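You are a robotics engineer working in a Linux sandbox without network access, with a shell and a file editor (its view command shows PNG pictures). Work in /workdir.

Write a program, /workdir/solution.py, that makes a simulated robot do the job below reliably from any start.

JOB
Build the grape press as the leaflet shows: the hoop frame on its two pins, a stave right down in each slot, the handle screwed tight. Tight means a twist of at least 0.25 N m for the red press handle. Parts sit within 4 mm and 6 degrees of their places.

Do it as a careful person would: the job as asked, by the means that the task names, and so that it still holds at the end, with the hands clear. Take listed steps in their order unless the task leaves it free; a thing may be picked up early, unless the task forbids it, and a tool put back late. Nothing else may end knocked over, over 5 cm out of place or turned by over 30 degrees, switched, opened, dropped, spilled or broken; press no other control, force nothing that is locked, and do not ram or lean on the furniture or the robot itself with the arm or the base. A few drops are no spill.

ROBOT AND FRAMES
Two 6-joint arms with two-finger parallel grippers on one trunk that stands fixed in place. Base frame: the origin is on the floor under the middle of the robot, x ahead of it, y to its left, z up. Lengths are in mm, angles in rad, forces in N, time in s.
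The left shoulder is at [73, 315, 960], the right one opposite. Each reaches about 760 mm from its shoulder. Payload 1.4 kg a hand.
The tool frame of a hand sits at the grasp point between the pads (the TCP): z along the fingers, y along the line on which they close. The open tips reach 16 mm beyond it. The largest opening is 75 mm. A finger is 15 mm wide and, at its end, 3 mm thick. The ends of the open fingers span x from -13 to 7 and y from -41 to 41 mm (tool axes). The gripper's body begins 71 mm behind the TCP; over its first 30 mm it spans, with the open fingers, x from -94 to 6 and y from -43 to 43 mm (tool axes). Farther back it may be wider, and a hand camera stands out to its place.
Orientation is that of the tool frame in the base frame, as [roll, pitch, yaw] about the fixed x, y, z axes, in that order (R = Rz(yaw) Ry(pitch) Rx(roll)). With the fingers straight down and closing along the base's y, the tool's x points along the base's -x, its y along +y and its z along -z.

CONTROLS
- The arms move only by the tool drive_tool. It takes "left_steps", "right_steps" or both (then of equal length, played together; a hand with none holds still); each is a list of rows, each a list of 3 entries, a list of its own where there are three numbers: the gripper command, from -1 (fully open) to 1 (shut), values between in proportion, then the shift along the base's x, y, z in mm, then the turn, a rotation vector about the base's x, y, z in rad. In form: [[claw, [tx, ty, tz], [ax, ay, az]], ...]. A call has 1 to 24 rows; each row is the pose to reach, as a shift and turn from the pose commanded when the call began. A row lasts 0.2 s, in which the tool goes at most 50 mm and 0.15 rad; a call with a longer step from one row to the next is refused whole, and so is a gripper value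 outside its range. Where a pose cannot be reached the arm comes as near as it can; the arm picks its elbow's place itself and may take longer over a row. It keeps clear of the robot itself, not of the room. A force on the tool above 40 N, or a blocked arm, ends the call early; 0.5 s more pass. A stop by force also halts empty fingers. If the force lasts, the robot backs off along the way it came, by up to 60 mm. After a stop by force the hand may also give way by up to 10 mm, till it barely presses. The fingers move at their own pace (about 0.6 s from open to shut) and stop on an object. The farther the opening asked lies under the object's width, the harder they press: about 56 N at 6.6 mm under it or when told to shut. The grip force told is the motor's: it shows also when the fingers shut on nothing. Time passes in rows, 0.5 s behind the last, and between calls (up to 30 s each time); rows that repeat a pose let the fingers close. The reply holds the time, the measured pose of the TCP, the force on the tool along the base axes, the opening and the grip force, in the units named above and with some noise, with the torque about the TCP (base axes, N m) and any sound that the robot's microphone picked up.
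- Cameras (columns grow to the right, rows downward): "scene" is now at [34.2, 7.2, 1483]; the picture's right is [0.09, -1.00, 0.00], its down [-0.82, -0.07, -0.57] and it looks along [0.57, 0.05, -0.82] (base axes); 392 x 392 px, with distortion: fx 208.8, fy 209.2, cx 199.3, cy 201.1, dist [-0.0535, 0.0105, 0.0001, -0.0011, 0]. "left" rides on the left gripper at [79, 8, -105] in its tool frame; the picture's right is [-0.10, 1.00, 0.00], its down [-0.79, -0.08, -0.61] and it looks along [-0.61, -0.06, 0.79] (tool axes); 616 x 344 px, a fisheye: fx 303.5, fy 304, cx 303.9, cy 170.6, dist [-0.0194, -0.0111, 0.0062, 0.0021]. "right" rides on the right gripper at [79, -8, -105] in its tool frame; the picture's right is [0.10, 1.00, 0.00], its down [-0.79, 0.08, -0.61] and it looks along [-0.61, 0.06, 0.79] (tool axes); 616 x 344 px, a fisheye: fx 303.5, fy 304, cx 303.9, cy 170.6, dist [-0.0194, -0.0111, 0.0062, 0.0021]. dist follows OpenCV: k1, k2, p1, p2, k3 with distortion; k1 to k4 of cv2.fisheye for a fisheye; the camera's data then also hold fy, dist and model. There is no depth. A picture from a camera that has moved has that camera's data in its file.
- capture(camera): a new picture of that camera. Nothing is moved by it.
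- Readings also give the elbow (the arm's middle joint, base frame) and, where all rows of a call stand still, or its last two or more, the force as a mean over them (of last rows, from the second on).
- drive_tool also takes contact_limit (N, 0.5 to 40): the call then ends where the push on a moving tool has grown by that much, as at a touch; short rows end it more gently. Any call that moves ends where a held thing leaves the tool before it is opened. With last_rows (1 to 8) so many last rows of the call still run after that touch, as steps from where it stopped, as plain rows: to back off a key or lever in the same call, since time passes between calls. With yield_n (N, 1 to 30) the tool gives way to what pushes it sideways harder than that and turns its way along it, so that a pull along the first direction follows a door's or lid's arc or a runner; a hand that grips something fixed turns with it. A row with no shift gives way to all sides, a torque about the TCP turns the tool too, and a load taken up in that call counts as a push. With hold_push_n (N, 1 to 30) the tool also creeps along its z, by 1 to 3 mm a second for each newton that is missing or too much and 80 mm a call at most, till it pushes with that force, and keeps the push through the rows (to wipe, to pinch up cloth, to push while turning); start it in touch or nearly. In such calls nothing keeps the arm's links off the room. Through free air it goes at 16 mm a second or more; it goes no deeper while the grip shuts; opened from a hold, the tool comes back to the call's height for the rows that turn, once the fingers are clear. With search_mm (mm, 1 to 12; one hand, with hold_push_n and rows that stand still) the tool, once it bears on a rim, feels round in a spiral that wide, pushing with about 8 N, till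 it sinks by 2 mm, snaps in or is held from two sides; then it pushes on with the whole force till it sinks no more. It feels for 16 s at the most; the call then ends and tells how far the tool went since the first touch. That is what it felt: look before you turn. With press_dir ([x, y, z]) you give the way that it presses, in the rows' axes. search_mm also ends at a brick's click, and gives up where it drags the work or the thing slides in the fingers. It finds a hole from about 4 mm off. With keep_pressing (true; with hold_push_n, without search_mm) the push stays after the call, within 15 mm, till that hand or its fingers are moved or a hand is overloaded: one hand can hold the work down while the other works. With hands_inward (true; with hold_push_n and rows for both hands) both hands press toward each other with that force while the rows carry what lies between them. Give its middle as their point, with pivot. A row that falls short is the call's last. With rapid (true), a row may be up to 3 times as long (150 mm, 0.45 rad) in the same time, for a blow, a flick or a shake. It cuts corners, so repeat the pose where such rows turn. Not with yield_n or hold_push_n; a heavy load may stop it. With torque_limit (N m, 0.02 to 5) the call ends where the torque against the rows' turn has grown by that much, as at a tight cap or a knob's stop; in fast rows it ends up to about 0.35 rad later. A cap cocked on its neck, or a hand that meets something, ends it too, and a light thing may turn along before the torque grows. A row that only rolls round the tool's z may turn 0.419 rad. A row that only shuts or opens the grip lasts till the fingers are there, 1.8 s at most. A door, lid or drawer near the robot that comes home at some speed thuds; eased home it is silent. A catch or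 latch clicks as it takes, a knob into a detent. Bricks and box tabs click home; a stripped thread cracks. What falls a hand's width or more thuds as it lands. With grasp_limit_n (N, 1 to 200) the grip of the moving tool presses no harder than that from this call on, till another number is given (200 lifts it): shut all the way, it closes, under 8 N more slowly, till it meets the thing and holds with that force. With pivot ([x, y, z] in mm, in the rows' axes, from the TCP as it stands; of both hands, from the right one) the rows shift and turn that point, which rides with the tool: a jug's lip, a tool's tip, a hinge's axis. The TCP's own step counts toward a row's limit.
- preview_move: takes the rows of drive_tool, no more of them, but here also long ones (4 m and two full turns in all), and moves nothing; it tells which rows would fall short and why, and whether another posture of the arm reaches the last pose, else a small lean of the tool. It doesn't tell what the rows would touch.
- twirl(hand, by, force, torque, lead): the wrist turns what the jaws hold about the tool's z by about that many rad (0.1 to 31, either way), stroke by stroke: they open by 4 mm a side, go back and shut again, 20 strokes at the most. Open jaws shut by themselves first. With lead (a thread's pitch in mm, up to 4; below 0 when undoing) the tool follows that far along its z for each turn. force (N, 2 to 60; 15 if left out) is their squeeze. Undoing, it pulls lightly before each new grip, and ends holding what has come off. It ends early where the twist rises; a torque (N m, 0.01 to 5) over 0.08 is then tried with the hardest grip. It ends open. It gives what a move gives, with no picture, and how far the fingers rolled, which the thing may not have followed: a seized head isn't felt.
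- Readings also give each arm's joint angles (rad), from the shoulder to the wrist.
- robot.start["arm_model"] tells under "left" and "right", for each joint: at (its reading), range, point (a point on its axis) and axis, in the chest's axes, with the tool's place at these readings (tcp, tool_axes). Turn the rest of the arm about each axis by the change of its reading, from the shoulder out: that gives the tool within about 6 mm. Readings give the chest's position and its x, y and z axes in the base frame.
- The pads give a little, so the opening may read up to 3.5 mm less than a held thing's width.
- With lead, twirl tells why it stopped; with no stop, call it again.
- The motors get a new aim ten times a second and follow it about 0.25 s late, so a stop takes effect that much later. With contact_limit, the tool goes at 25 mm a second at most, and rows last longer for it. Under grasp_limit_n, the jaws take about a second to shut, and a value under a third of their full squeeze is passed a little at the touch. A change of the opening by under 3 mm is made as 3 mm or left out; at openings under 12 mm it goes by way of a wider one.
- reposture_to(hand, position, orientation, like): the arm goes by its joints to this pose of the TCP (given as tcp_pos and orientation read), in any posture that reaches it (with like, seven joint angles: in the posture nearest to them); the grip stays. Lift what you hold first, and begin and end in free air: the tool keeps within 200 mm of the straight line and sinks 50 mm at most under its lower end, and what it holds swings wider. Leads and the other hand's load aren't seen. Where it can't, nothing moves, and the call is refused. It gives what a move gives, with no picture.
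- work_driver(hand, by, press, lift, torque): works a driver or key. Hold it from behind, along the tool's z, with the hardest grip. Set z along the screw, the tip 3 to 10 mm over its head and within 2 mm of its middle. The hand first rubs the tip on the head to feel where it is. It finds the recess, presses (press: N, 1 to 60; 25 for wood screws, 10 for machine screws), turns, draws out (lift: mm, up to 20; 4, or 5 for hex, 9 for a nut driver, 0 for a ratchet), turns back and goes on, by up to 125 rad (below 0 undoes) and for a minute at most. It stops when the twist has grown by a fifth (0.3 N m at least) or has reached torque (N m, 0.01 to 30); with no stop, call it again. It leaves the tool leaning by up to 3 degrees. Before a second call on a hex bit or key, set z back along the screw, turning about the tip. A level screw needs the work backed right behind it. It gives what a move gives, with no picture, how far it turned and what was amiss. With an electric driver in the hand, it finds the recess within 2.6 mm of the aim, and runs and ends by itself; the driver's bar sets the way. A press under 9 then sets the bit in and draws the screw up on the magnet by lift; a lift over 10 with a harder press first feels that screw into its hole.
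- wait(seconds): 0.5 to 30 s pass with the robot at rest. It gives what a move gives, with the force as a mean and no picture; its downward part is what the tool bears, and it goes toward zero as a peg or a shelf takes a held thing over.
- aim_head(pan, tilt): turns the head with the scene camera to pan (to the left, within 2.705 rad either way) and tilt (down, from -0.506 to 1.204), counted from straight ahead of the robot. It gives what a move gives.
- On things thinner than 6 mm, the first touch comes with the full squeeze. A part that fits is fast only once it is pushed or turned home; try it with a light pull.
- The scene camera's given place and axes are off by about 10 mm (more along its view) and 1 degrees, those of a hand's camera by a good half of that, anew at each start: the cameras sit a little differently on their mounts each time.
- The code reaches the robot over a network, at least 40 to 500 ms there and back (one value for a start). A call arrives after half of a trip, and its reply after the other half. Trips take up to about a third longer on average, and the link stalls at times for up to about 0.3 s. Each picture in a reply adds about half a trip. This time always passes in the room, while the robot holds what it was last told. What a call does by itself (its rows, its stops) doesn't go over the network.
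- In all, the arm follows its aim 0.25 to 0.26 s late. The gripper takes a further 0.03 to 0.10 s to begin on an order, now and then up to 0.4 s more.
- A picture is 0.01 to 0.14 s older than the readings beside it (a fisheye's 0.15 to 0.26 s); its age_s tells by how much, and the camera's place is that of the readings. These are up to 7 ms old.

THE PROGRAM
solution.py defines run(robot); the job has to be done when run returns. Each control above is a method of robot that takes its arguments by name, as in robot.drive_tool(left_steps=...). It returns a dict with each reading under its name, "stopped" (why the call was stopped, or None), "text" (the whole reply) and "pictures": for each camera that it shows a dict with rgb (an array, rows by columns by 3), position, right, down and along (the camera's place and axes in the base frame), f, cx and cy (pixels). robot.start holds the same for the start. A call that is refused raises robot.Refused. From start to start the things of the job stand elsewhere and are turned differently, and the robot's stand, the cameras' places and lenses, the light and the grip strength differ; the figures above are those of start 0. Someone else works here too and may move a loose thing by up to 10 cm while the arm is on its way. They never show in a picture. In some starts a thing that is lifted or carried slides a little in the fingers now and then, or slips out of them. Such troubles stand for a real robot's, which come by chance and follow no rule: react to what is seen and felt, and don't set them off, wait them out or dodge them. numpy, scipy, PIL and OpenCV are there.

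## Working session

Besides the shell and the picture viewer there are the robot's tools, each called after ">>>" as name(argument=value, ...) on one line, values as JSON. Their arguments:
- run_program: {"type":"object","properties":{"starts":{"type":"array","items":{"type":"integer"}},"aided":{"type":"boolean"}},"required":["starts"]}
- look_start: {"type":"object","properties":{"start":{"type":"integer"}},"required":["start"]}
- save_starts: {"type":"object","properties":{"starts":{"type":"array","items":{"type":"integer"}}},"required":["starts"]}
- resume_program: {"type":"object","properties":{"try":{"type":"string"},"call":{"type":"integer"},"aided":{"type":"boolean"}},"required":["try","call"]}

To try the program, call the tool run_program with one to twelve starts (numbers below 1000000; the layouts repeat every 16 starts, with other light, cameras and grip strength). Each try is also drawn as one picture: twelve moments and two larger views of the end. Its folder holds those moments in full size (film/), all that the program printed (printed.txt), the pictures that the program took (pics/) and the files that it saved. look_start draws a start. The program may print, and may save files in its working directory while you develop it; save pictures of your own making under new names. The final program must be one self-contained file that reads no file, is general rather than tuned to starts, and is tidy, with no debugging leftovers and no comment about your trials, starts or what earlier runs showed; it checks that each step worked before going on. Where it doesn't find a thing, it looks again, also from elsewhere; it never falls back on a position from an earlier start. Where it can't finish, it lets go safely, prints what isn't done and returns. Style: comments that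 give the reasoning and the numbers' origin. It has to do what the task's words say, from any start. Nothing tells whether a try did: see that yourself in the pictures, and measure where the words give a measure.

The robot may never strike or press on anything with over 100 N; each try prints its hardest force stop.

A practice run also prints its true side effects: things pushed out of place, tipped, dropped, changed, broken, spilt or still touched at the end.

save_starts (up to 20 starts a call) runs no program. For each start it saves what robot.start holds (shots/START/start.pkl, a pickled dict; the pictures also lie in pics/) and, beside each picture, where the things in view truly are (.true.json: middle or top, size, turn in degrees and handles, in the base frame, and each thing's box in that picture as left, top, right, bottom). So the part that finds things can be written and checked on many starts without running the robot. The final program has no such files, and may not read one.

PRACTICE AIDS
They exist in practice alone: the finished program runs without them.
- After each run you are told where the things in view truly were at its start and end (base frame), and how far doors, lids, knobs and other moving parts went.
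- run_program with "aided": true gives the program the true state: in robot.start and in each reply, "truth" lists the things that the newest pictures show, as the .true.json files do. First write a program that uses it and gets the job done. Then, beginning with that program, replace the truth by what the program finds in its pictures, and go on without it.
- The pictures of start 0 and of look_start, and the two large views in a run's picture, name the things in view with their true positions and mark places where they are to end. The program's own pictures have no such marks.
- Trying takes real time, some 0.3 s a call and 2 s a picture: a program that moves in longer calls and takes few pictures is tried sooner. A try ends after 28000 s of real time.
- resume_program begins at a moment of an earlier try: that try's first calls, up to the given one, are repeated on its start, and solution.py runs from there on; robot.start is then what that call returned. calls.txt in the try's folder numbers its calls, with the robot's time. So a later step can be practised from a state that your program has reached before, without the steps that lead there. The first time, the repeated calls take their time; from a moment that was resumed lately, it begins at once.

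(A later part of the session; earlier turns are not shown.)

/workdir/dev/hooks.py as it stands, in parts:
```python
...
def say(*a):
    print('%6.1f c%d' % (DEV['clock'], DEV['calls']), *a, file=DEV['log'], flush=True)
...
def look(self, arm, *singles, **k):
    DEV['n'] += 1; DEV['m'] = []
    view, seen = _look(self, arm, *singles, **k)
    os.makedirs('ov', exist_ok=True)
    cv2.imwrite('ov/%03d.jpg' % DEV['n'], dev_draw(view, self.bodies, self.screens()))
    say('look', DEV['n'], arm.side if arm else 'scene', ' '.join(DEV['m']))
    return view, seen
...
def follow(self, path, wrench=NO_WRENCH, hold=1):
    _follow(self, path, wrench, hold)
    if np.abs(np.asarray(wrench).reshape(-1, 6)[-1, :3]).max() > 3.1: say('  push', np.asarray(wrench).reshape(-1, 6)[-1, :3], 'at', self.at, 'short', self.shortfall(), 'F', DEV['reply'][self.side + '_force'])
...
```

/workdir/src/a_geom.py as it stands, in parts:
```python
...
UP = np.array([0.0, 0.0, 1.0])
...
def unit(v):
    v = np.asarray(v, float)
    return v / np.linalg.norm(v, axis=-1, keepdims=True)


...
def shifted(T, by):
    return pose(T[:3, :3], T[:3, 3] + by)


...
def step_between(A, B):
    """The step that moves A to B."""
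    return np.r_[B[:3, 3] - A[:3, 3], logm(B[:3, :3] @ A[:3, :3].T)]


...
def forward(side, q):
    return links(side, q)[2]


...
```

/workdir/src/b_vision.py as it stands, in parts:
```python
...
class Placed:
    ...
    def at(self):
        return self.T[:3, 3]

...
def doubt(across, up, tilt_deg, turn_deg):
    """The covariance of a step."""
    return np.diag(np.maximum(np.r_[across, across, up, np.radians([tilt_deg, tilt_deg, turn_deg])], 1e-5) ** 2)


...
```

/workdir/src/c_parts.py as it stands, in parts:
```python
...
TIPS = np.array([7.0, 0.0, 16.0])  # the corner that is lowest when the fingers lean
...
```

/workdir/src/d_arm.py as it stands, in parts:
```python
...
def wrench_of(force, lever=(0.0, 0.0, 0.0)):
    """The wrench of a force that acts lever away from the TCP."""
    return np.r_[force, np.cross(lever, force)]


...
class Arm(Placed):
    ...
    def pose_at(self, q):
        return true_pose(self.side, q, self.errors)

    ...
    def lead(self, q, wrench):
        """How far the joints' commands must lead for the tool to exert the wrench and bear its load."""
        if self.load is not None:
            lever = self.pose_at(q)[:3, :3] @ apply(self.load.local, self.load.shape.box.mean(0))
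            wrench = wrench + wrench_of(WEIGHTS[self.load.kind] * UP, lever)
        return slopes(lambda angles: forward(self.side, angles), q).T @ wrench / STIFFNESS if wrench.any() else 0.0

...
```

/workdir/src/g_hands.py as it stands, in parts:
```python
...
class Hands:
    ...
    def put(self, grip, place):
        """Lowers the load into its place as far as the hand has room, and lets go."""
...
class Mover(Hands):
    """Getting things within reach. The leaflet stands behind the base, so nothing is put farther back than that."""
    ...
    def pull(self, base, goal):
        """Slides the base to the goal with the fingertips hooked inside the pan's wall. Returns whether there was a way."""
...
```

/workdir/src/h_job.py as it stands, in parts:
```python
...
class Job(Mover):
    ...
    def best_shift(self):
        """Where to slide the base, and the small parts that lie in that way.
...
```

```bash
cd /workdir && cat dev/b.sh dev/l.sh; ls dev runs; cat dev/*hook*.py 2>/dev/null | head -150
```

```text
#!/bin/bash
# dev build: dev/b.sh "args of dev_run" [extra code on stdin with -]
cd /workdir; { cat src/*.py dev/hooks.py; [ "$2" = "-" ] && cat; echo "def run(robot): dev_run(robot, $1)"; } > solution.py; python -c "import ast;ast.parse(open('/workdir/solution.py').read())"
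#!/bin/bash
# dev/l.sh RUN_START from to [pattern] [n]: compact log of steps from..to
awk -v a="===== $2 " -v b="===== $3 " 'index($0,a){p=1} index($0,b){p=0} p' /workdir/runs/$1/log.txt | grep -E "${4:-.}" | sed -E 's/ +/ /g; s/ lag .*//; s/\[ /[/g; s/ \]/]/g' | cut -c1-${W:-170} | head -${5:-40}
dev:
D.pkl
b.sh
ba.py
cam.py
dry.py
edit.py
hooks.py
kin.py
l.sh
lay.pkl
lay.py
m.png
m1.png
m2.png
mont.py
off.py
ov.py
par.py
plot.py
rec.pkl
sheet.py
sub.py
t1.py
t2.py
t3.py
t4.py
t5.py
t6.py
t7.py
tri.py
u1.py
u10.py
u2.py
u3.py
u4.py
u5.py
u6.py
u7.py
u9.py
v.py
w.py
x.sh
xlib.py

runs:
002_start1
003_start7
004_start7
005_start7
006_start10
006_start7
007_start10
008_start13
008_start7
009_start8
010_start8
011_start16
011_start17
011_start18
011_start19
011_start20
011_start21
011_start22
011_start23
012_start25
012_start27
012_start28
013_start7
014_start7
015_start7
016_start7
017_start7
018_start7
019_start7
020_start7
021_start7
022_start7
023_start7
024_start7
025_start7
026_start7
027_start7
028_start32
028_start33
028_start35
028_start41
028_start45
029_start35
030_start49
030_start59
031_start49
031_start59
032_start49


# ================= development hooks (not part of the final program) =================
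import pickle, time, os, sys, traceback, io
np.set_printoptions(precision=1, suppress=True, linewidth=200)
DEV = dict(fits=[], n=0, robot=None, calls=0, truth=None, clock=0.0, log=open('log.txt', 'w'))
def say(*a):
    print('%6.1f c%d' % (DEV['clock'], DEV['calls']), *a, file=DEV['log'], flush=True)
_print = print
def print(*a, **k):
    if 'file' not in k: say('PRINT', *a)
    _print(*a, **k)
class Spy:
    def __init__(s, robot): s.r = robot; s.start = robot.start; s.Refused = robot.Refused
    def __getattr__(s, name):
        f = getattr(s.r, name)
        def g(**k):
            r = f(**k); DEV['calls'] += 1; DEV['clock'] = r.get('clock', DEV['clock']); DEV['reply'] = r if 'left_force' in r else DEV.get('reply')
            if r.get('truth'): DEV['truth'] = r['truth']
            if name == 'capture':
                pic = dict(r['pictures'][k['camera']]); DEV['pic'] = pic
            if r.get('stopped') or 'sound' in r or 'heard' in r.get('text', ''): say('REPLY', name, str(r.get('stopped'))[:60], [(r[s + '_tcp_pos'], r[s + '_force']) for s in ('left', 'right') if s + '_steps' in k], {k: v for k, v in r.items() if 'sound' in k or 'heard' in k}, [l for l in r['text'].split('\n') if 'heard' in l or 'sound' in l])
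            return r
        return g
def dev_draw(view, bodies, screens, s=2):
    im = cv2.resize(view.rgb[:, :, ::-1], None, fx=s, fy=s, interpolation=cv2.INTER_CUBIC); im = (255 * (im / 255.) ** .75).astype(np.uint8)
    for b in bodies:
        P, _ = visible_edges(view, b, screens)
        for u in view.project(apply(b.T, P)): cv2.circle(im, (int(((u[0] + .5) * s - .5) * 16), int(((u[1] + .5) * s - .5) * 16)), 14, (0, 255, 0) if b.match > 0.45 else (255, 0, 255), -1, cv2.LINE_AA, 4)
    return np.ascontiguousarray(im[::-1, ::-1]) if view.fisheye else im
class Pick(pickle.Pickler):
    def persistent_id(s, o):
        if isinstance(o, Spy): return 'robot'
        if isinstance(o, Shape):
            return next(('shape ' + k for k, v in SHAPES.items() if v is o), 'hand')
        if isinstance(o, type) and globals().get(o.__name__) is o and o.__module__ == World.__module__: return 'class ' + o.__name__
        if isinstance(o, np.ndarray) and o.size > 100000: return 'none'
class Unpick(pickle.Unpickler):
    def persistent_load(s, k):
        if k == 'robot': return DEV['robot']
        if k == 'hand': return hand_shape(OPEN)
        if k == 'none': return None
        return SHAPES[k[6:]] if k.startswith('shape') else globals()[k[6:]]
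def dump(o, fn):
    with open(fn, 'wb') as f: Pick(f).dump(o)
_look, _measure, _settle, _slide, _choose, _open = World.look, World.measure, Arm.settle, Arm.slide, choose_grip, Arm.open_to
def look(self, arm, *singles, **k):
    DEV['n'] += 1; DEV['m'] = []
    view, seen = _look(self, arm, *singles, **k)
    os.makedirs('ov', exist_ok=True)
    cv2.imwrite('ov/%03d.jpg' % DEV['n'], dev_draw(view, self.bodies, self.screens()))
    say('look', DEV['n'], arm.side if arm else 'scene', ' '.join(DEV['m']))
    return view, seen
_try = World.try_fit
def try_fit(self, view, group):
    r = _try(self, view, group); DEV['fits'].append((r[0], sum(x.seen for x in group), [(x.seen, x.match) for x in group])); return r
World.try_fit = try_fit
def measure(self, view, group, *a, **k):
    DEV['fits'] = []; b = group[0]; T0 = inv(view.T) @ b.T; ok = _measure(self, view, group, *a, **k); s = step_between(view.T @ T0, b.T)
    f = DEV['fits']; wide = int(len(f) > 1 and f[1][0] > max(f[0][0], .4) + .06)
    for x, c in zip(group, f[wide][2]): x.seen, x.match = c
    DEV.setdefault('m', []).append('%s%s:%s%.2f/%d(%.1f,%.1f)' % ('' if ok else '!', b.kind[:4].replace('hand', b.kind[:5]), '%.2f>>' % f[0][0] if wide else '', f[wide][0], f[wide][1], np.linalg.norm(s[:3]), np.degrees(np.linalg.norm(s[3:]))))
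    return ok
def settle(self, T, *a, **k):
    c = DEV['calls']; _settle(self, T, *a, **k); s = step_between(self.T, T)
    say('  settle', self.side, DEV['calls'] - c, 'at', self.at, 'miss', s[:3], s[3:] * 1e3, 'lag', (self.aim - self.q) * 1e3)
def slide(self, by, *a, **k):
    r = _slide(self, by, *a, **k); say('  slide', np.array(by), 'short', r, 'F', DEV['reply'][self.side + '_force'], 'lag', (self.aim - self.q) * 1e3); return r
def open_to(self, w):
    _open(self, w); say('  grip', w, '->', self.width, 'at', self.at)
def choose_grip(world, arms, part, place, *a, **k):
    t = time.process_time(); g = _choose(world, arms, part, place, *a, **k)
    if g and not a and not k: say('grip', part.kind, g.arm.side, 'hold', np.array(g.hold), 'tilt %.0f' % np.degrees(np.arccos(-g.G[2, 2])), 'turns %.0f %.0f' % (np.degrees(g.turn), np.degrees(g.place_turn)), '%.1fs' % (time.process_time() - t))
    return g
World.look, World.measure, Arm.settle, Arm.slide, Arm.open_to = look, measure, settle, slide, open_to
_misfit = misfit
def misfit(part, place):
    r = _misfit(part, place); say('MISFIT', part.kind, 'high %.1f tilt %.1f turn %.1f' % (r[0], np.degrees(r[1]), np.degrees(r[2])), 'xy', (part.local - place.local)[:2, 3]); return r
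_follow = Arm.follow
def follow(self, path, wrench=NO_WRENCH, hold=1):
    _follow(self, path, wrench, hold)
    if np.abs(np.asarray(wrench).reshape(-1, 6)[-1, :3]).max() > 3.1: say('  push', np.asarray(wrench).reshape(-1, 6)[-1, :3], 'at', self.at, 'short', self.shortfall(), 'F', DEV['reply'][self.side + '_force'])
Arm.follow = follow
_touch = choose_touch
def choose_touch(*a, **k):
    r = _touch(*a, **k); say('touch', r and (r[0].side, r[1][:3, 3], 'tilt %.0f' % np.degrees(np.arccos(-r[1][2, 2])), r[2])); return r
_locate = World.locate
def locate(self, view, body, middle, radius):
    p = body.at.copy(); r = _locate(self, view, body, middle, radius); say('  locate', body.kind, r, p[:2], '->', body.at[:2], 'yaw %.0f' % np.degrees(body.yaw)); return r
World.locate = locate
def dev_start(robot, resume=None):
    DEV['robot'] = Spy(robot)
    if resume is None: return Job(DEV['robot']), 0
    with open(resume, 'rb') as f: job, k, DEV['calls'], DEV['n'] = Unpick(f).load()
    job.world.note(robot.start)
    if not hasattr(job.world, 'sure'): job.world.sure, job.world.ghosts, job.grip = set(job.world.bodies), [], None; k += (k > 7) + (k > 19)
    return job, k
def dev_run(robot, resume=None, last=99, skip=(), then=None):
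    job, first = dev_start(robot, resume)
    try:
        for k, (name, step, arguments) in enumerate(job.steps()):
            if first <= k <= last and k not in skip:
                dump((job, k, DEV['calls'], DEV['n']), 'ck%02d.pkl' % k); say('=====', k, name)
                if not job.attempt(name, step, arguments): job.withdraw(); raise RuntimeError('gave up ' + name)
        if last >= first: dump((job, min(last, k) + 1, DEV['calls'], DEV['n']), 'ck%02d.pkl' % (min(last, k) + 1)); say('===== end')
        if then: then(job)
        elif last > 30: job.withdraw(); print('The press is built.')
    except Exception:
        say(traceback.format_exc()); _print(traceback.format_exc()[-200:]); dump((job, k, DEV['calls'], DEV['n']), 'fail.pkl'); say('===== FAIL')
        for c in ('left', 'right', 'scene'): robot.capture(camera=c)
```

```bash
cd /workdir && ls runs/032_start49 && grep -vE "look|settle|locate" runs/032_start49/log.txt | cut -c1-260 | head -40; tail -25 runs/032_start49/calls.txt | cut -c1-200
```

```text
calls.txt
film
film.png
log.txt
ov
pics
printed.txt
solution.py
   0.0 c16 touch None
   0.0 c16 touch ('left', array([581.4, 116.7, 794.4]), 'tilt 25', array([-74.4,  19.9,   0. ]))
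  72.3 c24   slide [ -0.  -0. -45.] short [ 3.1 -1.1  1.9] F [0.0, 0.4, 0.9] lag [-2.3  1.4 -7.6 -4.7  7.1 -3.1]
  74.0 c25   push [-8.1  2.2 -6.5] at [574.5 113.6 789.3] short [8.2 2.6 4.9] F [8.9, -3.0, 8.4]
  75.7 c26 REPLY drive_tool stopped in row 6 (left hand): the arm was blocked (hand on s [([578.6, 101.5, 799.7], [0.2, 0.5, 0.4])] {} []
  78.3 c29 RESULT 24.0 [-74.4  19.9   0. ] [-10.2  -1.3  -0. ]
  78.3 c29 touch None
  78.3 c29 touch ('left', array([574.6, 114.7, 794.3]), 'tilt 18', array([-74.4,  19.9,   0. ]))
  86.8 c34   slide [ -0.  -0. -45.] short [ 0.2 -0.3 -1.5] F [-0.2, 0.3, -0.7] lag [-1.4  1.5  3.2 -5.9  2.6 -1.4]
  88.5 c35   push [-9.1  2.4 -6.5] at [565.3 116.1 790.5] short [10.8  2.3  3.3] F [10.9, -2.1, 9.4]
  90.3 c36 REPLY drive_tool stopped in row 7 (left hand): the arm was blocked (hand on s [([576.3, 100.3, 810.5], [-4.5, 2.2, 3.3])] {} []
  93.0 c39 RESULT 27.0 [-74.4  19.9   0. ] [-1.4  7.9  0. ]
  93.0 c39 touch None
  93.0 c39 touch ('left', array([574.4, 126.8, 794.3]), 'tilt 18', array([-45.4,  12.2,   0. ]))
 106.1 c47   slide [ -0.  -0. -45.] short [ 1.4 -0.6  0.6] F [1.9, -1.0, 1.9] lag [-2.9  0.9 -3.4 -2.5  8.2 -1.5]
 107.8 c48   push [-9.1  2.4 -6.5] at [555.9 118.9 788.8] short [9.9 0.9 4.2] F [9.7, -3.0, 9.6]
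 109.6 c49 REPLY drive_tool stopped in row 7 (left hand): the arm was blocked (hand on s [([551.0, 106.8, 802.5], [-3.4, 1.6, 0.1])] {} []
 112.2 c52 RESULT 27.0 [-45.4  12.2   0. ] [-14.4   4.3   0. ]
28 78.3 s drive_tool
29 78.4 s capture
30 80.1 s reposture_to
31 82.4 s drive_tool
32 82.5 s capture
33 85.0 s drive_tool
34 86.8 s drive_tool
35 88.5 s drive_tool
36 90.3 s drive_tool
37 91.1 s drive_tool
38 93.0 s drive_tool
39 93.1 s capture
40 94.9 s reposture_to
41 97.9 s drive_tool
42 98.1 s capture
43 100.7 s drive_tool
44 102.5 s drive_tool
45 103.5 s drive_tool
46 105.3 s drive_tool
47 106.1 s drive_tool
48 107.8 s drive_tool
49 109.6 s drive_tool
50 110.4 s drive_tool
51 112.2 s drive_tool
52 112.4 s capture
```

```bash
cd /workdir && for r in 031_start59 028_start45 031_start49 028_start33; do echo "## $r"; awk '/===== 1 /{p=1} /===== 2 /{p=0} p' runs/$r/log.txt | grep -E "touch|REPLY|push|look|slide" | sed -E 's/ +/ /g; s/ lag .*//' | cut -c1-190 | head -14; done; cat src/f_plan.py | sed -n 1,153p
```

```text
## 031_start59
 42.1 c13 touch ('right', array([519.1, -83.4, 794.3]), 'tilt 18', array([-123.5, 54.9, 0. ]))
 47.4 c15 look 3 right hand:0.90/96(0.1,0.2) base:0.87/355(7.2,0.6) rack:0.87/105(1.0,0.1) fram:0.62/918(0.7,0.2) bloc:0.98/65(0.5,0.2) bloc:0.96/163(0.5,0.1) bloc:0.93/163(0.4,0.1) stra:0.9
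 52.6 c18 slide [ -0. -0. -45.] short [ 1. -1.5 -0.5] F [0.4, -0.8, 3.2]
 54.0 c19 push [-6.7 3. -6.5] at [512.5 -77.6 793.8] short [ 7.1 -4.3 0.7] F [5.7, -3.7, 5.8]
 59.0 c20 push [-0. 0. -6.5] at [413.9 -26.8 799.6] short [-7.1 -5. -5.1] F [1.1, 0.5, 3.1]
 61.5 c23 look 4 right hand:0.96/96(0.0,0.1) base:0.79/365(3.0,0.6) rack:0.73/833(3.0,0.2) fram:0.65/355(0.6,0.1) handl:0.75/130(1.0,0.0) bloc:0.81/164(0.4,0.0) bloc:0.93/163(0.2,0.0) bloc:0
## 028_start45
 50.7 c13 touch None
 50.7 c13 touch ('left', array([447.8, 33.5, 793.9]), 'tilt 10', array([-102.8, -25.7, 0. ]))
 69.2 c18 look 3 left base:0.87/337(2.9,0.4) rack:0.90/117(2.9,0.2) fram:0.68/892(2.5,0.4) bloc:0.98/55(1.3,0.2) bloc:0.98/163(1.2,0.1) stra:0.86/198(0.7,0.2) boar:0.92/133(2.1,4.2)
 74.7 c20 slide [ -0. -0. -45.] short [-1.6 0.2 -1.3] F [0.2, -0.2, 0.5]
 76.3 c21 push [-0. -0. -7.] at [448.4 32.9 792.6] short [-0.2 -0.3 1.2] F [-0.7, 0.1, 8.0]
 78.3 c22 push [-9.7 -2.4 -7. ] at [434.6 26.8 793.5] short [-3.4 1.6 0.3] F [11.8, 1.3, 7.3]
 80.0 c23 push [-10.6 -2.6 -7. ] at [433.2 25.6 794.4] short [-19.3 -1.6 -0.6] F [15.2, 3.2, 5.5]
 82.0 c24 push [-16.1 -4. -7. ] at [411.6 17.3 793.9] short [-14.8 2.5 -0.1] F [19.1, 5.7, 5.8]
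 83.8 c25 push [-20.1 -5. -7. ] at [386.1 13.9 793.8] short [-6.3 1.6 0.1] F [20.3, 5.5, 3.7]
 85.6 c26 push [-21.8 -5.4 -7. ] at [359.6 7.7 795.1] short [ 3. 3.5 -1.3] F [20.9, 5.3, 7.3]
 87.4 c27 push [-20.7 -5.2 -7. ] at [346.2 4.4 796.6] short [-0.8 2.5 -2.7] F [20.5, 5.9, 8.9]
 90.6 c29 look 4 left base:0.86/373(16.4,1.5) rack:0.91/552(1.4,0.1) bloc:0.91/66(2.2,0.0) fram:0.70/785(0.7,0.1) bloc:0.96/163(0.9,0.0) bloc:0.98/163(0.3,0.0) stra:0.91/196(0.4,0.1) boar:0.
## 031_start49
 50.8 c16 touch None
 50.8 c16 touch ('left', array([581.5, 117.2, 794.4]), 'tilt 25', array([-148.4, 40.5, 0. ]))
 67.7 c21 look 4 left base:0.88/356(3.6,0.3) fram:0.50/386(1.3,0.3) bloc:0.99/149(0.6,0.1) bloc:0.86/164(0.5,0.1) stra:0.77/148(0.4,0.2) boar:0.89/263(1.1,0.0) coll:0.76/88(1.1,1.4)
 73.0 c24 slide [ -0. -0. -45.] short [ 1.6 -1.9 1.9] F [-1.1, 0.1, 6.2]
 74.5 c25 push [-7.1 1.9 -6.5] at [575.2 115.3 789.6] short [7.8 1.7 4.8] F [9.5, -2.2, 7.7]
 76.3 c26 REPLY drive_tool stopped in row 6 (left hand): the arm was blocked (hand on something outside); the commanded pose is now the measured one {} []
 79.0 c29 look 5 left base:0.85/343(18.6,0.2) fram:0.54>>0.61/425(4.4,1.7) bloc:1.00/65(1.8,0.2) bloc:0.96/163(1.3,0.1) bloc:0.91/163(0.8,0.1) stra:0.81/147(0.5,0.1) boar:0.90/264(0.5,0.1) c
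 79.0 c29 touch None
 79.0 c29 touch ('left', array([575.4, 118. , 794.3]), 'tilt 18', array([-136.3, 40.9, 0. ]))
 83.4 c32 look 6 left base:0.19>>0.85/343(7.3,0.5) fram:0.54/381(1.6,0.0) bloc:1.00/64(2.2,0.2) bloc:0.96/163(0.4,0.1) bloc:0.93/164(0.2,0.0) stra:0.85/142(0.1,0.1) boar:0.90/264(0.2,0.2) co
 91.2 c37 slide [ -0. -0. -45.] short [ 2.7 -1. 1.1] F [0.0, -0.1, 1.2]
 92.7 c38 push [-7. 2.1 -6.5] at [567. 119.7 789.5] short [10.1 1.6 4.2] F [4.3, -1.2, 6.1]
 95.0 c39 REPLY drive_tool stopped in row 9 (left hand): the arm was blocked (hand on something outside); the commanded pose is now the measured one {} []
 97.7 c42 look 7 left rack:0.93/83(1.6,0.1) base:0.81/326(24.3,2.6) fram:0.52/465(1.4,0.2) bloc:0.91/164(2.3,0.1) bloc:0.97/163(0.4,0.0) bloc:0.92/163(0.4,0.0) handl:0.74/65(0.4,0.1) stra:0.
## 028_start33
 49.2 c13 touch None
 49.2 c13 touch ('left', array([588. , 113.7, 794.6]), 'tilt 25', array([-138.8, 37.8, 0. ]))
 70.0 c19 look 3 left base:0.89/377(3.5,0.1) fram:0.61>>0.68/405(4.4,1.4) bloc:0.99/156(2.5,0.1) bloc:0.96/164(0.5,0.0) stra:0.81/151(0.5,0.2) boar:0.92/266(1.0,1.1) coll:0.82/89(0.6,0.0)
 76.6 c22 slide [ -0. -0. -45.] short [ 1.9 -0.4 1.8] F [0.4, 0.9, 5.0]
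 78.1 c23 push [-0. -0. -7.] at [584.6 113.3 790.4] short [ 3.2 -0.4 4. ] F [0.5, -0.5, 4.7]
 80.0 c24 push [-9.6 2.6 -7. ] at [578.3 109.4 790.1] short [-7.9 8.3 4.2] F [14.1, -4.4, 3.1]
 81.7 c25 push [-12.5 3.4 -7. ] at [564.6 112.4 791.2] short [-11.5 10. 3.2] F [17.1, -4.8, 3.0]
 83.3 c26 REPLY drive_tool stopped in row 4 (left hand): the arm was blocked (hand on something outside); the commanded pose is now the measured one {} []
 93.4 c30 look 4 scene rack:0.72/1746(0.5,0.1) base:0.24>>0.81/540(17.0,0.1) fram:0.60/1020(0.5,0.1) handl:0.84/148(0.1,0.0) bloc:0.90/165(0.2,0.0) stra:0.77/198(0.3,0.2) bloc:0.96/156(0.1,0
 93.4 c30 touch None
 93.4 c30 touch ('left', array([574.4, 119.7, 794.5]), 'tilt 18', array([-126.7, 38. , 0. ]))
 105.8 c34 look 5 left base:0.48>>0.88/338(6.4,0.3) fram:0.63/424(1.8,0.3) bloc:0.97/62(2.6,0.2) bloc:0.96/163(0.6,0.1) bloc:0.96/164(0.3,0.1) stra:0.86/149(0.3,0.2) boar:0.93/267(0.1,0.0) c
 113.3 c37 slide [ -0. -0. -45.] short [ 0.4 0.1 -1.1] F [0.2, 0.2, 0.5]
 114.8 c38 push [-0. -0. -7.] at [566.3 119.8 790.1] short [3.2 0.2 4. ] F [0.3, 0.2, 8.2]


# ----------------------------------------------------------------------------------------------
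# Choosing a grip
# ----------------------------------------------------------------------------------------------

# A way to hold a part: the fingers' heading and the pinched spot in the part's frame, the height of the
# fingertips' lowest corner, the part's width there, and the opening with which to come and go.
Hold = namedtuple('Hold', 'heading x y tips width opening')
HOLDS = {'strainer': [Hold(0.0, 0.0, 0.0, 7.0, 31.6, 50.0)],
         'board': [Hold(0.0, 0.0, 0.0, 18.5, 40.0, 58.0)],
         'block': [Hold(0.0, x, 0.0, 5.0, 34.0, 48.0) for x in (0.0, -24.0)],
         'collar': [Hold(0.0, 0.0, 0.0, 8.0, 36.8, 56.0)],
         'handle': [Hold(heading, 0.0, 0.0, 7.0, 31.0, 47.0) for heading in (0.0, -0.45, 0.45)],
         'stave': [Hold(0.0, 0.0, 0.0, 98.0, STAVE_THICKNESS, 20.0), Hold(np.pi / 2, 0.0, 0.0, 98.0, STAVE_WIDTH, 35.0)],
         # The frame is taken by a side of its upper hoop, but not where a post thickens it.
         'frame': [Hold(angle + way * np.pi / 2, *(SLOT_AT * toward(angle)[:2]), 63.0, 16.0, 28.0)
                   for angle in np.radians([30, 60, 120, 150]) for way in (-1, 1)]}
ANY_WAY, BOTH_WAYS = yaws(12, 360), yaws(180, 360)
ALIKE = {'strainer': ANY_WAY, 'board': ANY_WAY, 'collar': ANY_WAY,  # the turns that leave a part looking the same
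         'block': BOTH_WAYS, 'handle': BOTH_WAYS, 'stave': BOTH_WAYS, 'frame': BOTH_WAYS}
SMALL = ('strainer', 'board', 'block', 'collar', 'handle')
# For dragging a part: the radius and the height of its flat top, and those of its hub.
PLATES = {'strainer': (56.0, 3.4), 'board': (56.0, 15.4)}
HUBS = {'strainer': (15.8, 22.0), 'board': (20.0, 30.0), 'collar': (15.6, 22.0), 'handle': (15.6, 25.7)}
TILTS = np.radians([0, 10, 18, 25, 31, 37, 42, 47, 52, 57, 62, 67])

# A part's place: its pose on a parent (None for the table); the height over it at which the part is still in
# free air; the greatest height from which it may be let go; the turns that are equally right; and by how much
# the fingers may open there.
Place = namedtuple('Place', 'parent local entry slack turns play', defaults=[OPEN])
Grip = namedtuple('Grip', 'arm hold G turn place_turn')  # G is the tool's pose in the part's frame


def spun(T, yaw):
    return T @ upright(0.0, 0.0, 0.0, yaw)


def pose_of(place):
    return place.local if place.parent is None else place.parent.T @ place.local


def tool_on(hold, tilt):
    R = tool_axes(hold.heading, tilt)
    return pose(R, [hold.x, hold.y, hold.tips - (R @ (TIPS - PINCH))[2]] - R @ PINCH)


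def tips_at(point, heading, tilt, roll=0.0):
    R = tool_axes(heading, tilt) @ rot_z(roll)
    return pose(R, point - R @ (TIPS * [np.cos(roll), 1.0, 1.0]))


def awkwardness(arm, poses):
    """How badly the worst of the poses suits the arm; infinite if one is out of reach."""
    worst = 0.0
    for T in poses:
        if leeway(joints_for(arm.side, T)) < -0.25:
            return np.inf
        q = arm.solve(T, 2)
        if leeway(q) < 0.02:
            return np.inf
        worst = max(worst, 1.2 * ramp(leeway(q), 0.4, 0.0) ** 2 + 0.25 * q[4] ** 2 + 0.08 * q[5] ** 2)
    return worst


def best_turn(room, T, turns, G, lifts, opening):
    """Of the equivalent turns, the one at which the hand does best at all the lifts over the pose: (cost, turn)."""
    options = []
    for turn in turns:
        poses = [shifted(spun(T, turn) @ G, lift * UP) for lift in lifts]
        options.append((awkwardness(room.arm, poses), turn, poses))
    best = (np.inf, 0.0)
    for cost, turn, poses in sorted(options, key=lambda option: option[0]):
        if cost < best[0]:
            gap = min(room.gap(T, opening) for T in poses)
            if gap > 1.0:
                best = min(best, (cost + 0.8 * ramp(gap, 6.0, 1.0), turn))
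    return best


def choose_grip(world, arms, part, place, where=None):
    """The best Grip for taking the part (at where, if not where it is) and for putting it in its place; or None.
    Without a place, taking it is enough."""
    best, least = None, np.inf
    rise = [STAVE_LENGTH + 5.0] * (part.kind == 'stave')  # a stave must go straight up till it is over the others
    for arm in arms:
        room = Room(world, arm, ignore=[part, *world.arms])  # the other arm will have made way
        for tilt, hold in itertools.product(TILTS if rise else TILTS[:-2], HOLDS[part.kind]):
            # Leaning fingers reach farther, but their camera sees less of what is under them. A little lean is best.
            G, cost = tool_on(hold, tilt), 1.5 * (tilt - 0.2) ** 2 + 0.01 * abs(hold.x) * (part.kind == 'block')
            turn = place_turn = 0.0
            if cost < least:
                more, turn = best_turn(room, part.T if where is None else where, ALIKE[part.kind], G, (0.0, 25.0, 55.0, *rise), hold.opening)
                cost += more
            if cost < least and place is not None:
                lifts = (place.slack, (place.slack + place.entry) / 2, place.entry, *rise)
                more, place_turn = best_turn(room, pose_of(place), place.turns, G, lifts, hold.opening)
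                cost += more
            if cost < least:
                best, least = Grip(arm, hold, G, turn, place_turn), cost
    return best


def choose_touch(world, options, width, ignore=(), force=0.0):
    """The best way to put the fingertips on something. Each option is a cost, the tool's pose at the touch, and
    the shift that it is to make from there with up to that force. Returns the arm, the pose and the shift; or None."""
    best, least = None, np.inf
    for arm in world.arms:
        room = Room(world, arm, ignore=[*ignore, *world.arms])
        for cost, T, shift in sorted(options, key=lambda option: option[0]):
            poses = [T, shifted(T, 20.0 * UP), shifted(T, 45.0 * UP), shifted(T, shift / 2), shifted(T, shift)]
            cost += awkwardness(arm, poses) if cost < least else 0.0
            if force and cost < least:  # the joints' commands must lead within their ranges
                q = arm.solve(T)
                cost += np.inf if leeway(q + arm.lead(q, wrench_of(force * unit(shift)))) < 0.0 else 0.0
            if cost < least:
                gap = min(room.gap(P, width) for P in poses[:3])
                if gap > 1.5 and cost + 0.8 * ramp(gap, 6.0, 1.5) < least:
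                    best, least = (arm, T, shift), cost + 0.8 * ramp(gap, 6.0, 1.5)
    return best


def drag_poses(part, outward, shift):
    """Poses of shut fingers, with their costs, from which they can draw a part along by the shift.

    Up to a tilt of 42 degrees their pads meet its top and hold there. Beyond that they slide, and must reach
    over an edge instead; with the hand rolled on its side they reach the farthest."""
    heading, spots, hooks = bearing(-shift), [], []
    if part.kind == 'block':
        # Drawn by one end, a block also swings into line with the arm.
        spots = [(0.04 * abs(y), apply(part.T, [x, y, 18.0])) for x in (-38.0, 38.0) for y in (-9.0, 0.0, 9.0)]
        across = abs(np.sin(heading - part.yaw))
        hooks = [apply(part.T, [x, 0.0, 12.0]) + (17.0 / across + 11.0) * toward(heading) for x in (-28.0, 28.0) if across > 0.87]
    else:
        hooks = [part.at + (HUBS[part.kind][0] + 11.0) * toward(heading) + (HUBS[part.kind][1] - 6.0) * UP]
    if part.kind in PLATES:
        radius, z = PLATES[part.kind]
        spots = [(cost, part.at - (radius - inset) * toward(outward) + z * UP) for cost, inset in ((0.0, 18.0), (0.3, 12.0), (0.7, 8.0))]
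    return ([(cost + 0.5 * tilt - 0.01 * (point - part.at) @ unit(shift), tips_at(point, outward + swing, tilt))
             for cost, point in spots for swing in (0.0, -0.35, 0.35) for tilt in TILTS[3:7]]
            + [(0.8 + tilt + abs(swing) - 0.01 * (point - part.at) @ toward(outward + np.pi), tips_at(point, heading + swing, tilt, roll))
               for point in hooks for swing in (0.0, -0.25, 0.25) for tilt in TILTS[4:] for roll in (0.0, -np.pi / 2, np.pi / 2)])


def in_the_way(world, body, shifts):
    """For each other thing on the table, whether the body would hit it when slid by each of the shifts."""
    hits = {}
    for other in world.standing():
        if other is not body:
            touching = other.footprint()[:, None] - body.footprint()  # the shifts at which the two overlap
            gaps = -depth_in(touching, np.linspace(0.0, 1.0, 9)[:, None, None] * shifts)
            hits[other] = gaps.min(0) < min(12.0, gaps[0, 0] - 0.5)
    return hits
```

```bash
cd /workdir && ls runs/032_start49/ov runs/032_start49/film; cat dev/ov.py; python dev/ov.py 032_start49 0.6 $(ls runs/032_start49/ov | sed 's/.jpg//; s/^0*//' | head -4 | tr '\n' ' ')
```

```text
runs/032_start49/film:
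00_0s.png
01_6s.png
02_32s.png
03_40s.png
04_50s.png
05_66s.png
06_72s.png
07_85s.png
08_90s.png
09_98s.png
10_110s.png
11_112s.png

runs/032_start49/ov:
004.jpg
005.jpg
006.jpg
007.jpg
008.jpg
009.jpg
import sys,cv2,numpy as np,glob
d=glob.glob('/workdir/runs/%s*'%sys.argv[1])[-1]; ims=[]
import os
for n in [n for n in sys.argv[3:] if os.path.exists("%s/ov/%03d.jpg"%(d,int(n)))]:
    im=cv2.imread('%s/ov/%03d.jpg'%(d,int(n))); k=float(sys.argv[2]); im=cv2.resize(im,None,fx=k,fy=k,interpolation=cv2.INTER_AREA); cv2.putText(im,n,(4,18),0,.6,(0,255,255),2); ims.append(im)
h=max(i.shape[0] for i in ims); w=max(i.shape[1] for i in ims); cols=min(len(ims),max(1,1900//w))
ims=[cv2.copyMakeBorder(i,0,h-i.shape[0],0,w-i.shape[1],0) for i in ims]
while len(ims)%cols: ims.append(ims[0]*0)
cv2.imwrite('/workdir/dev/m.png',np.vstack([np.hstack(ims[i:i+cols]) for i in range(0,len(ims),cols)]))
```

View /workdir/dev/m.png

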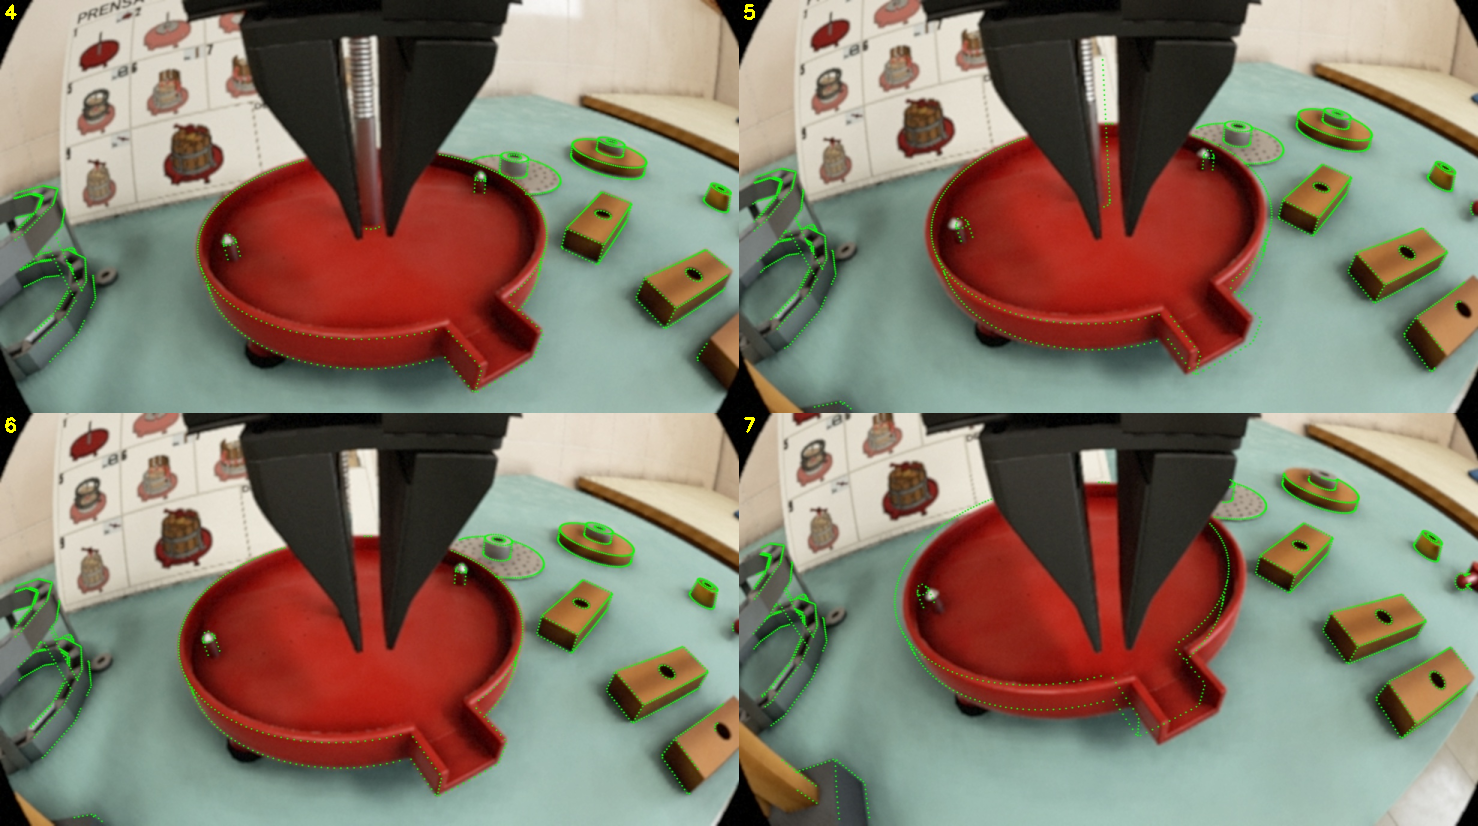

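```bash
cd /workdir && grep -E "look" runs/032_start49/log.txt | cut -c1-120; dev/b.sh "resume='/workdir/runs/031_start49/ck01.pkl', last=0, then=trial" - <<'EOF'
def trial(job):
    base = job.base
    def haul(self, arm, part, shift, down, pull, lost):
        start, way, began = arm.pose_at(arm.aim), unit(shift), arm.at
        arm.follow([arm.aim] * 3, wrench_of(8.0 * way - down * UP, start[:3, :3] @ TIPS), hold=0)
        q = arm.aim
        for F in (10, 20, 27):
            T = forward(arm.side, q + arm.lead(q, wrench_of(F * way - down * UP, start[:3, :3] @ TIPS)))
            say('LEAD', F, step_between(forward(arm.side, q), T) * [1, 1, 1, 57, 57, 57], arm.lead(q, wrench_of(F * way - down * UP, start[:3, :3] @ TIPS)) * 57)
        for k in range(3):
            r = arm.robot.drive_tool(**{arm.side + '_steps': [[arm.claw, [0, 0, 0], [0, 0, 0]]] * 20}, hold_push_n=26.0, press_dir=way.tolist())
            arm.on_reply(r)
            say('HP', r['stopped'], arm.at - began, r[arm.side + '_force'], ' | '.join(l for l in r['text'].split('\n') if not l.startswith(('left_', 'right_', 'chest', 'head', 'clock')))[:400])
            if np.linalg.norm(arm.at - began) > 60: break
        r = arm.robot.wait(seconds=0.5); arm.on_reply(r); say('WAIT', arm.at - began, r[arm.side + '_force'])
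        gone = (arm.at - began) * [1, 1, 0]
        self.world.put(part, shifted(part.T, gone - 0.3 * lost * way), None, doubt(10.0, 0.0, 0.0, 5.0))
        job.world.look(None)
        say('RESULT', base.at - was)
    Mover.haul = haul
    was = base.at.copy()
    shift, _ = job.best_shift()
    job.pull(base, base.at + shift)
EOF
```

```text
  67.1 c21 look 4 left base:0.88/356(3.6,0.4) fram:0.48/387(1.3,0.2) bloc:0.99/152(0.5,0.1) bloc:0.89/164(0.5,0.1) stra:
  78.3 c29 look 5 left base:0.85/343(22.2,0.1) fram:0.52>>0.59/417(5.2,1.8) bloc:1.00/60(1.9,0.2) bloc:0.98/163(1.3,0.1)
  82.4 c32 look 6 left base:0.18>>0.84/343(8.5,0.7) fram:0.59/403(1.7,0.2) bloc:1.00/56(2.5,0.2) bloc:0.98/163(0.3,0.1) 
  93.0 c39 look 7 left base:0.81/306(25.2,0.9) fram:0.40>>0.52/391(8.5,0.3) bloc:0.78/151(10.7,0.6) bloc:0.97/163(0.3,0.
  97.9 c42 look 8 left base:0.18>>0.84/346(16.1,0.4) fram:0.58/474(1.7,0.2) bloc:0.87/31(1.4,0.1) bloc:0.98/163(0.3,0.0)
 112.2 c52 look 9 left rack:0.67>>0.81/81(2.7,0.5) base:0.83/320(22.2,2.3) fram:0.57/470(3.3,0.1) bloc:0.97/153(3.6,0.2)
```

>>> resume_program(try="031_start49", call=16)

```text
start 49: the program ran to its end; ended at 85 s after 13 calls; force stops 0; side effects: press base is still touched; picture: runs/033_start49/film.png
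truly, at the start (base frame, mm): grape press base middle [658.0, 88.0, 830.0], turned -86.0 degrees; steel strainer middle [754.0, -110.0, 751.0], turned -83.0 degrees; round pressing board middle [732.0, -276.0, 755.0], turned -52.0 degrees; pressing block middle [621.0, -101.0, 749.0], turned -72.0 degrees; pressing block middle [521.0, -101.0, 749.0], turned -100.0 degrees; pressing block middle [456.0, -93.0, 749.0], turned 81.0 degrees; brass thrust collar middle [569.0, -322.0, 751.0], turned -170.0 degrees; slotted hoop frame middle [694.0, 389.0, 782.0], turned -69.0 degrees; oak stave middle [468.0, 490.0, 802.0], turned -86.0 degrees; oak stave middle [471.0, 448.0, 802.0], turned -86.0 degrees; oak stave middle [474.0, 406.0, 802.0], turned -86.0 degrees; oak stave middle [477.0, 364.0, 802.0], turned -86.0 degrees; oak stave middle [480.0, 322.0, 802.0], turned -86.0 degrees; oak stave middle [483.0, 280.0, 802.0], turned -86.0 degrees; oak stave middle [519.0, 493.0, 802.0], turned -86.0 degrees; oak stave middle [523.0, 452.0, 802.0], turned -86.0 degrees
truly, at the end (base frame, mm): grape press base middle [570.0, 113.0, 830.0], turned -85.0 degrees; steel strainer middle [754.0, -110.0, 751.0], turned -83.0 degrees; round pressing board middle [732.0, -276.0, 755.0], turned -52.0 degrees; pressing block middle [621.0, -101.0, 749.0], turned -72.0 degrees; pressing block middle [521.0, -101.0, 749.0], turned -100.0 degrees; pressing block middle [456.0, -93.0, 749.0], turned 81.0 degrees; brass thrust collar middle [569.0, -322.0, 751.0], turned -170.0 degrees; slotted hoop frame middle [694.0, 389.0, 782.0], turned -69.0 degrees; oak stave middle [474.0, 406.0, 802.0], turned -86.0 degrees; oak stave middle [477.0, 364.0, 802.0], turned -86.0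 degrees; oak stave middle [480.0, 322.0, 802.0], turned -86.0 degrees; oak stave middle [483.0, 280.0, 802.0], turned -86.0 degrees; oak stave middle [535.0, 284.0, 802.0], turned -86.0 degrees; red press handle middle [492.0, -340.0, 753.0], turned 82.0 degrees; stave holder middle [501.0, 387.0, 755.0], turned -86.0 degrees
```

```bash
cd /workdir && grep -vE "look|settle|locate" runs/033_start49/log.txt | cut -c1-520; tail -8 runs/033_start49/calls.txt
```

```text
   0.0 c16 touch None
   0.0 c16 touch ('left', array([581.5, 117.2, 794.4]), 'tilt 25', array([-148.4,   40.5,    0. ]))
  72.7 c24   slide [ -0.  -0. -45.] short [ 2.6 -0.9  2.7] F [0.7, 0.0, 3.9] lag [-1.6  0.2 -9.1  0.5  5.4 -1. ]
  74.3 c25   push [-7.7  2.1 -6. ] at [575.  114.6 788.7] short [7.8 2.5 5.8] F [7.3, -2.1, 7.8]
  74.3 c25 LEAD 10 [-98.5  32.1 -53.4   7.7  22.6  -0.6] [-0.3  3.5  3.7 16.7 -1.2  0.1]
  74.3 c25 LEAD 20 [-171.7   56.3  -52.5   13.6   39.4   -0.8] [-0.7  4.8  6.  30.9 -2.   0.1]
  74.3 c25 LEAD 27 [-218.4   72.   -38.8   17.7   51.1   -0.8] [-0.9  5.6  7.6 40.8 -2.5  0.1]
  79.0 c26 HP None [-38.9   2.9  -1.3] [15.7, -5.4, 1.2] left joints allow a turn about the tool's z of: [2.094, -1.92]
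  83.6 c27 HP None [-104.8   16.7    2. ] [17.3, -4.2, 2.6] left joints allow a turn about the tool's z of: [2.269, -1.92]
  84.7 c28 WAIT [-104.8   16.8    1.9] [16.7, -3.9, 2.2]
  84.7 c29 RESULT [-90.2  24.    0. ]
22 70.0 s drive_tool
23 71.9 s drive_tool
24 72.7 s drive_tool
25 74.3 s drive_tool
26 79.0 s drive_tool
27 83.6 s drive_tool
28 84.7 s wait
29 84.8 s capture
```

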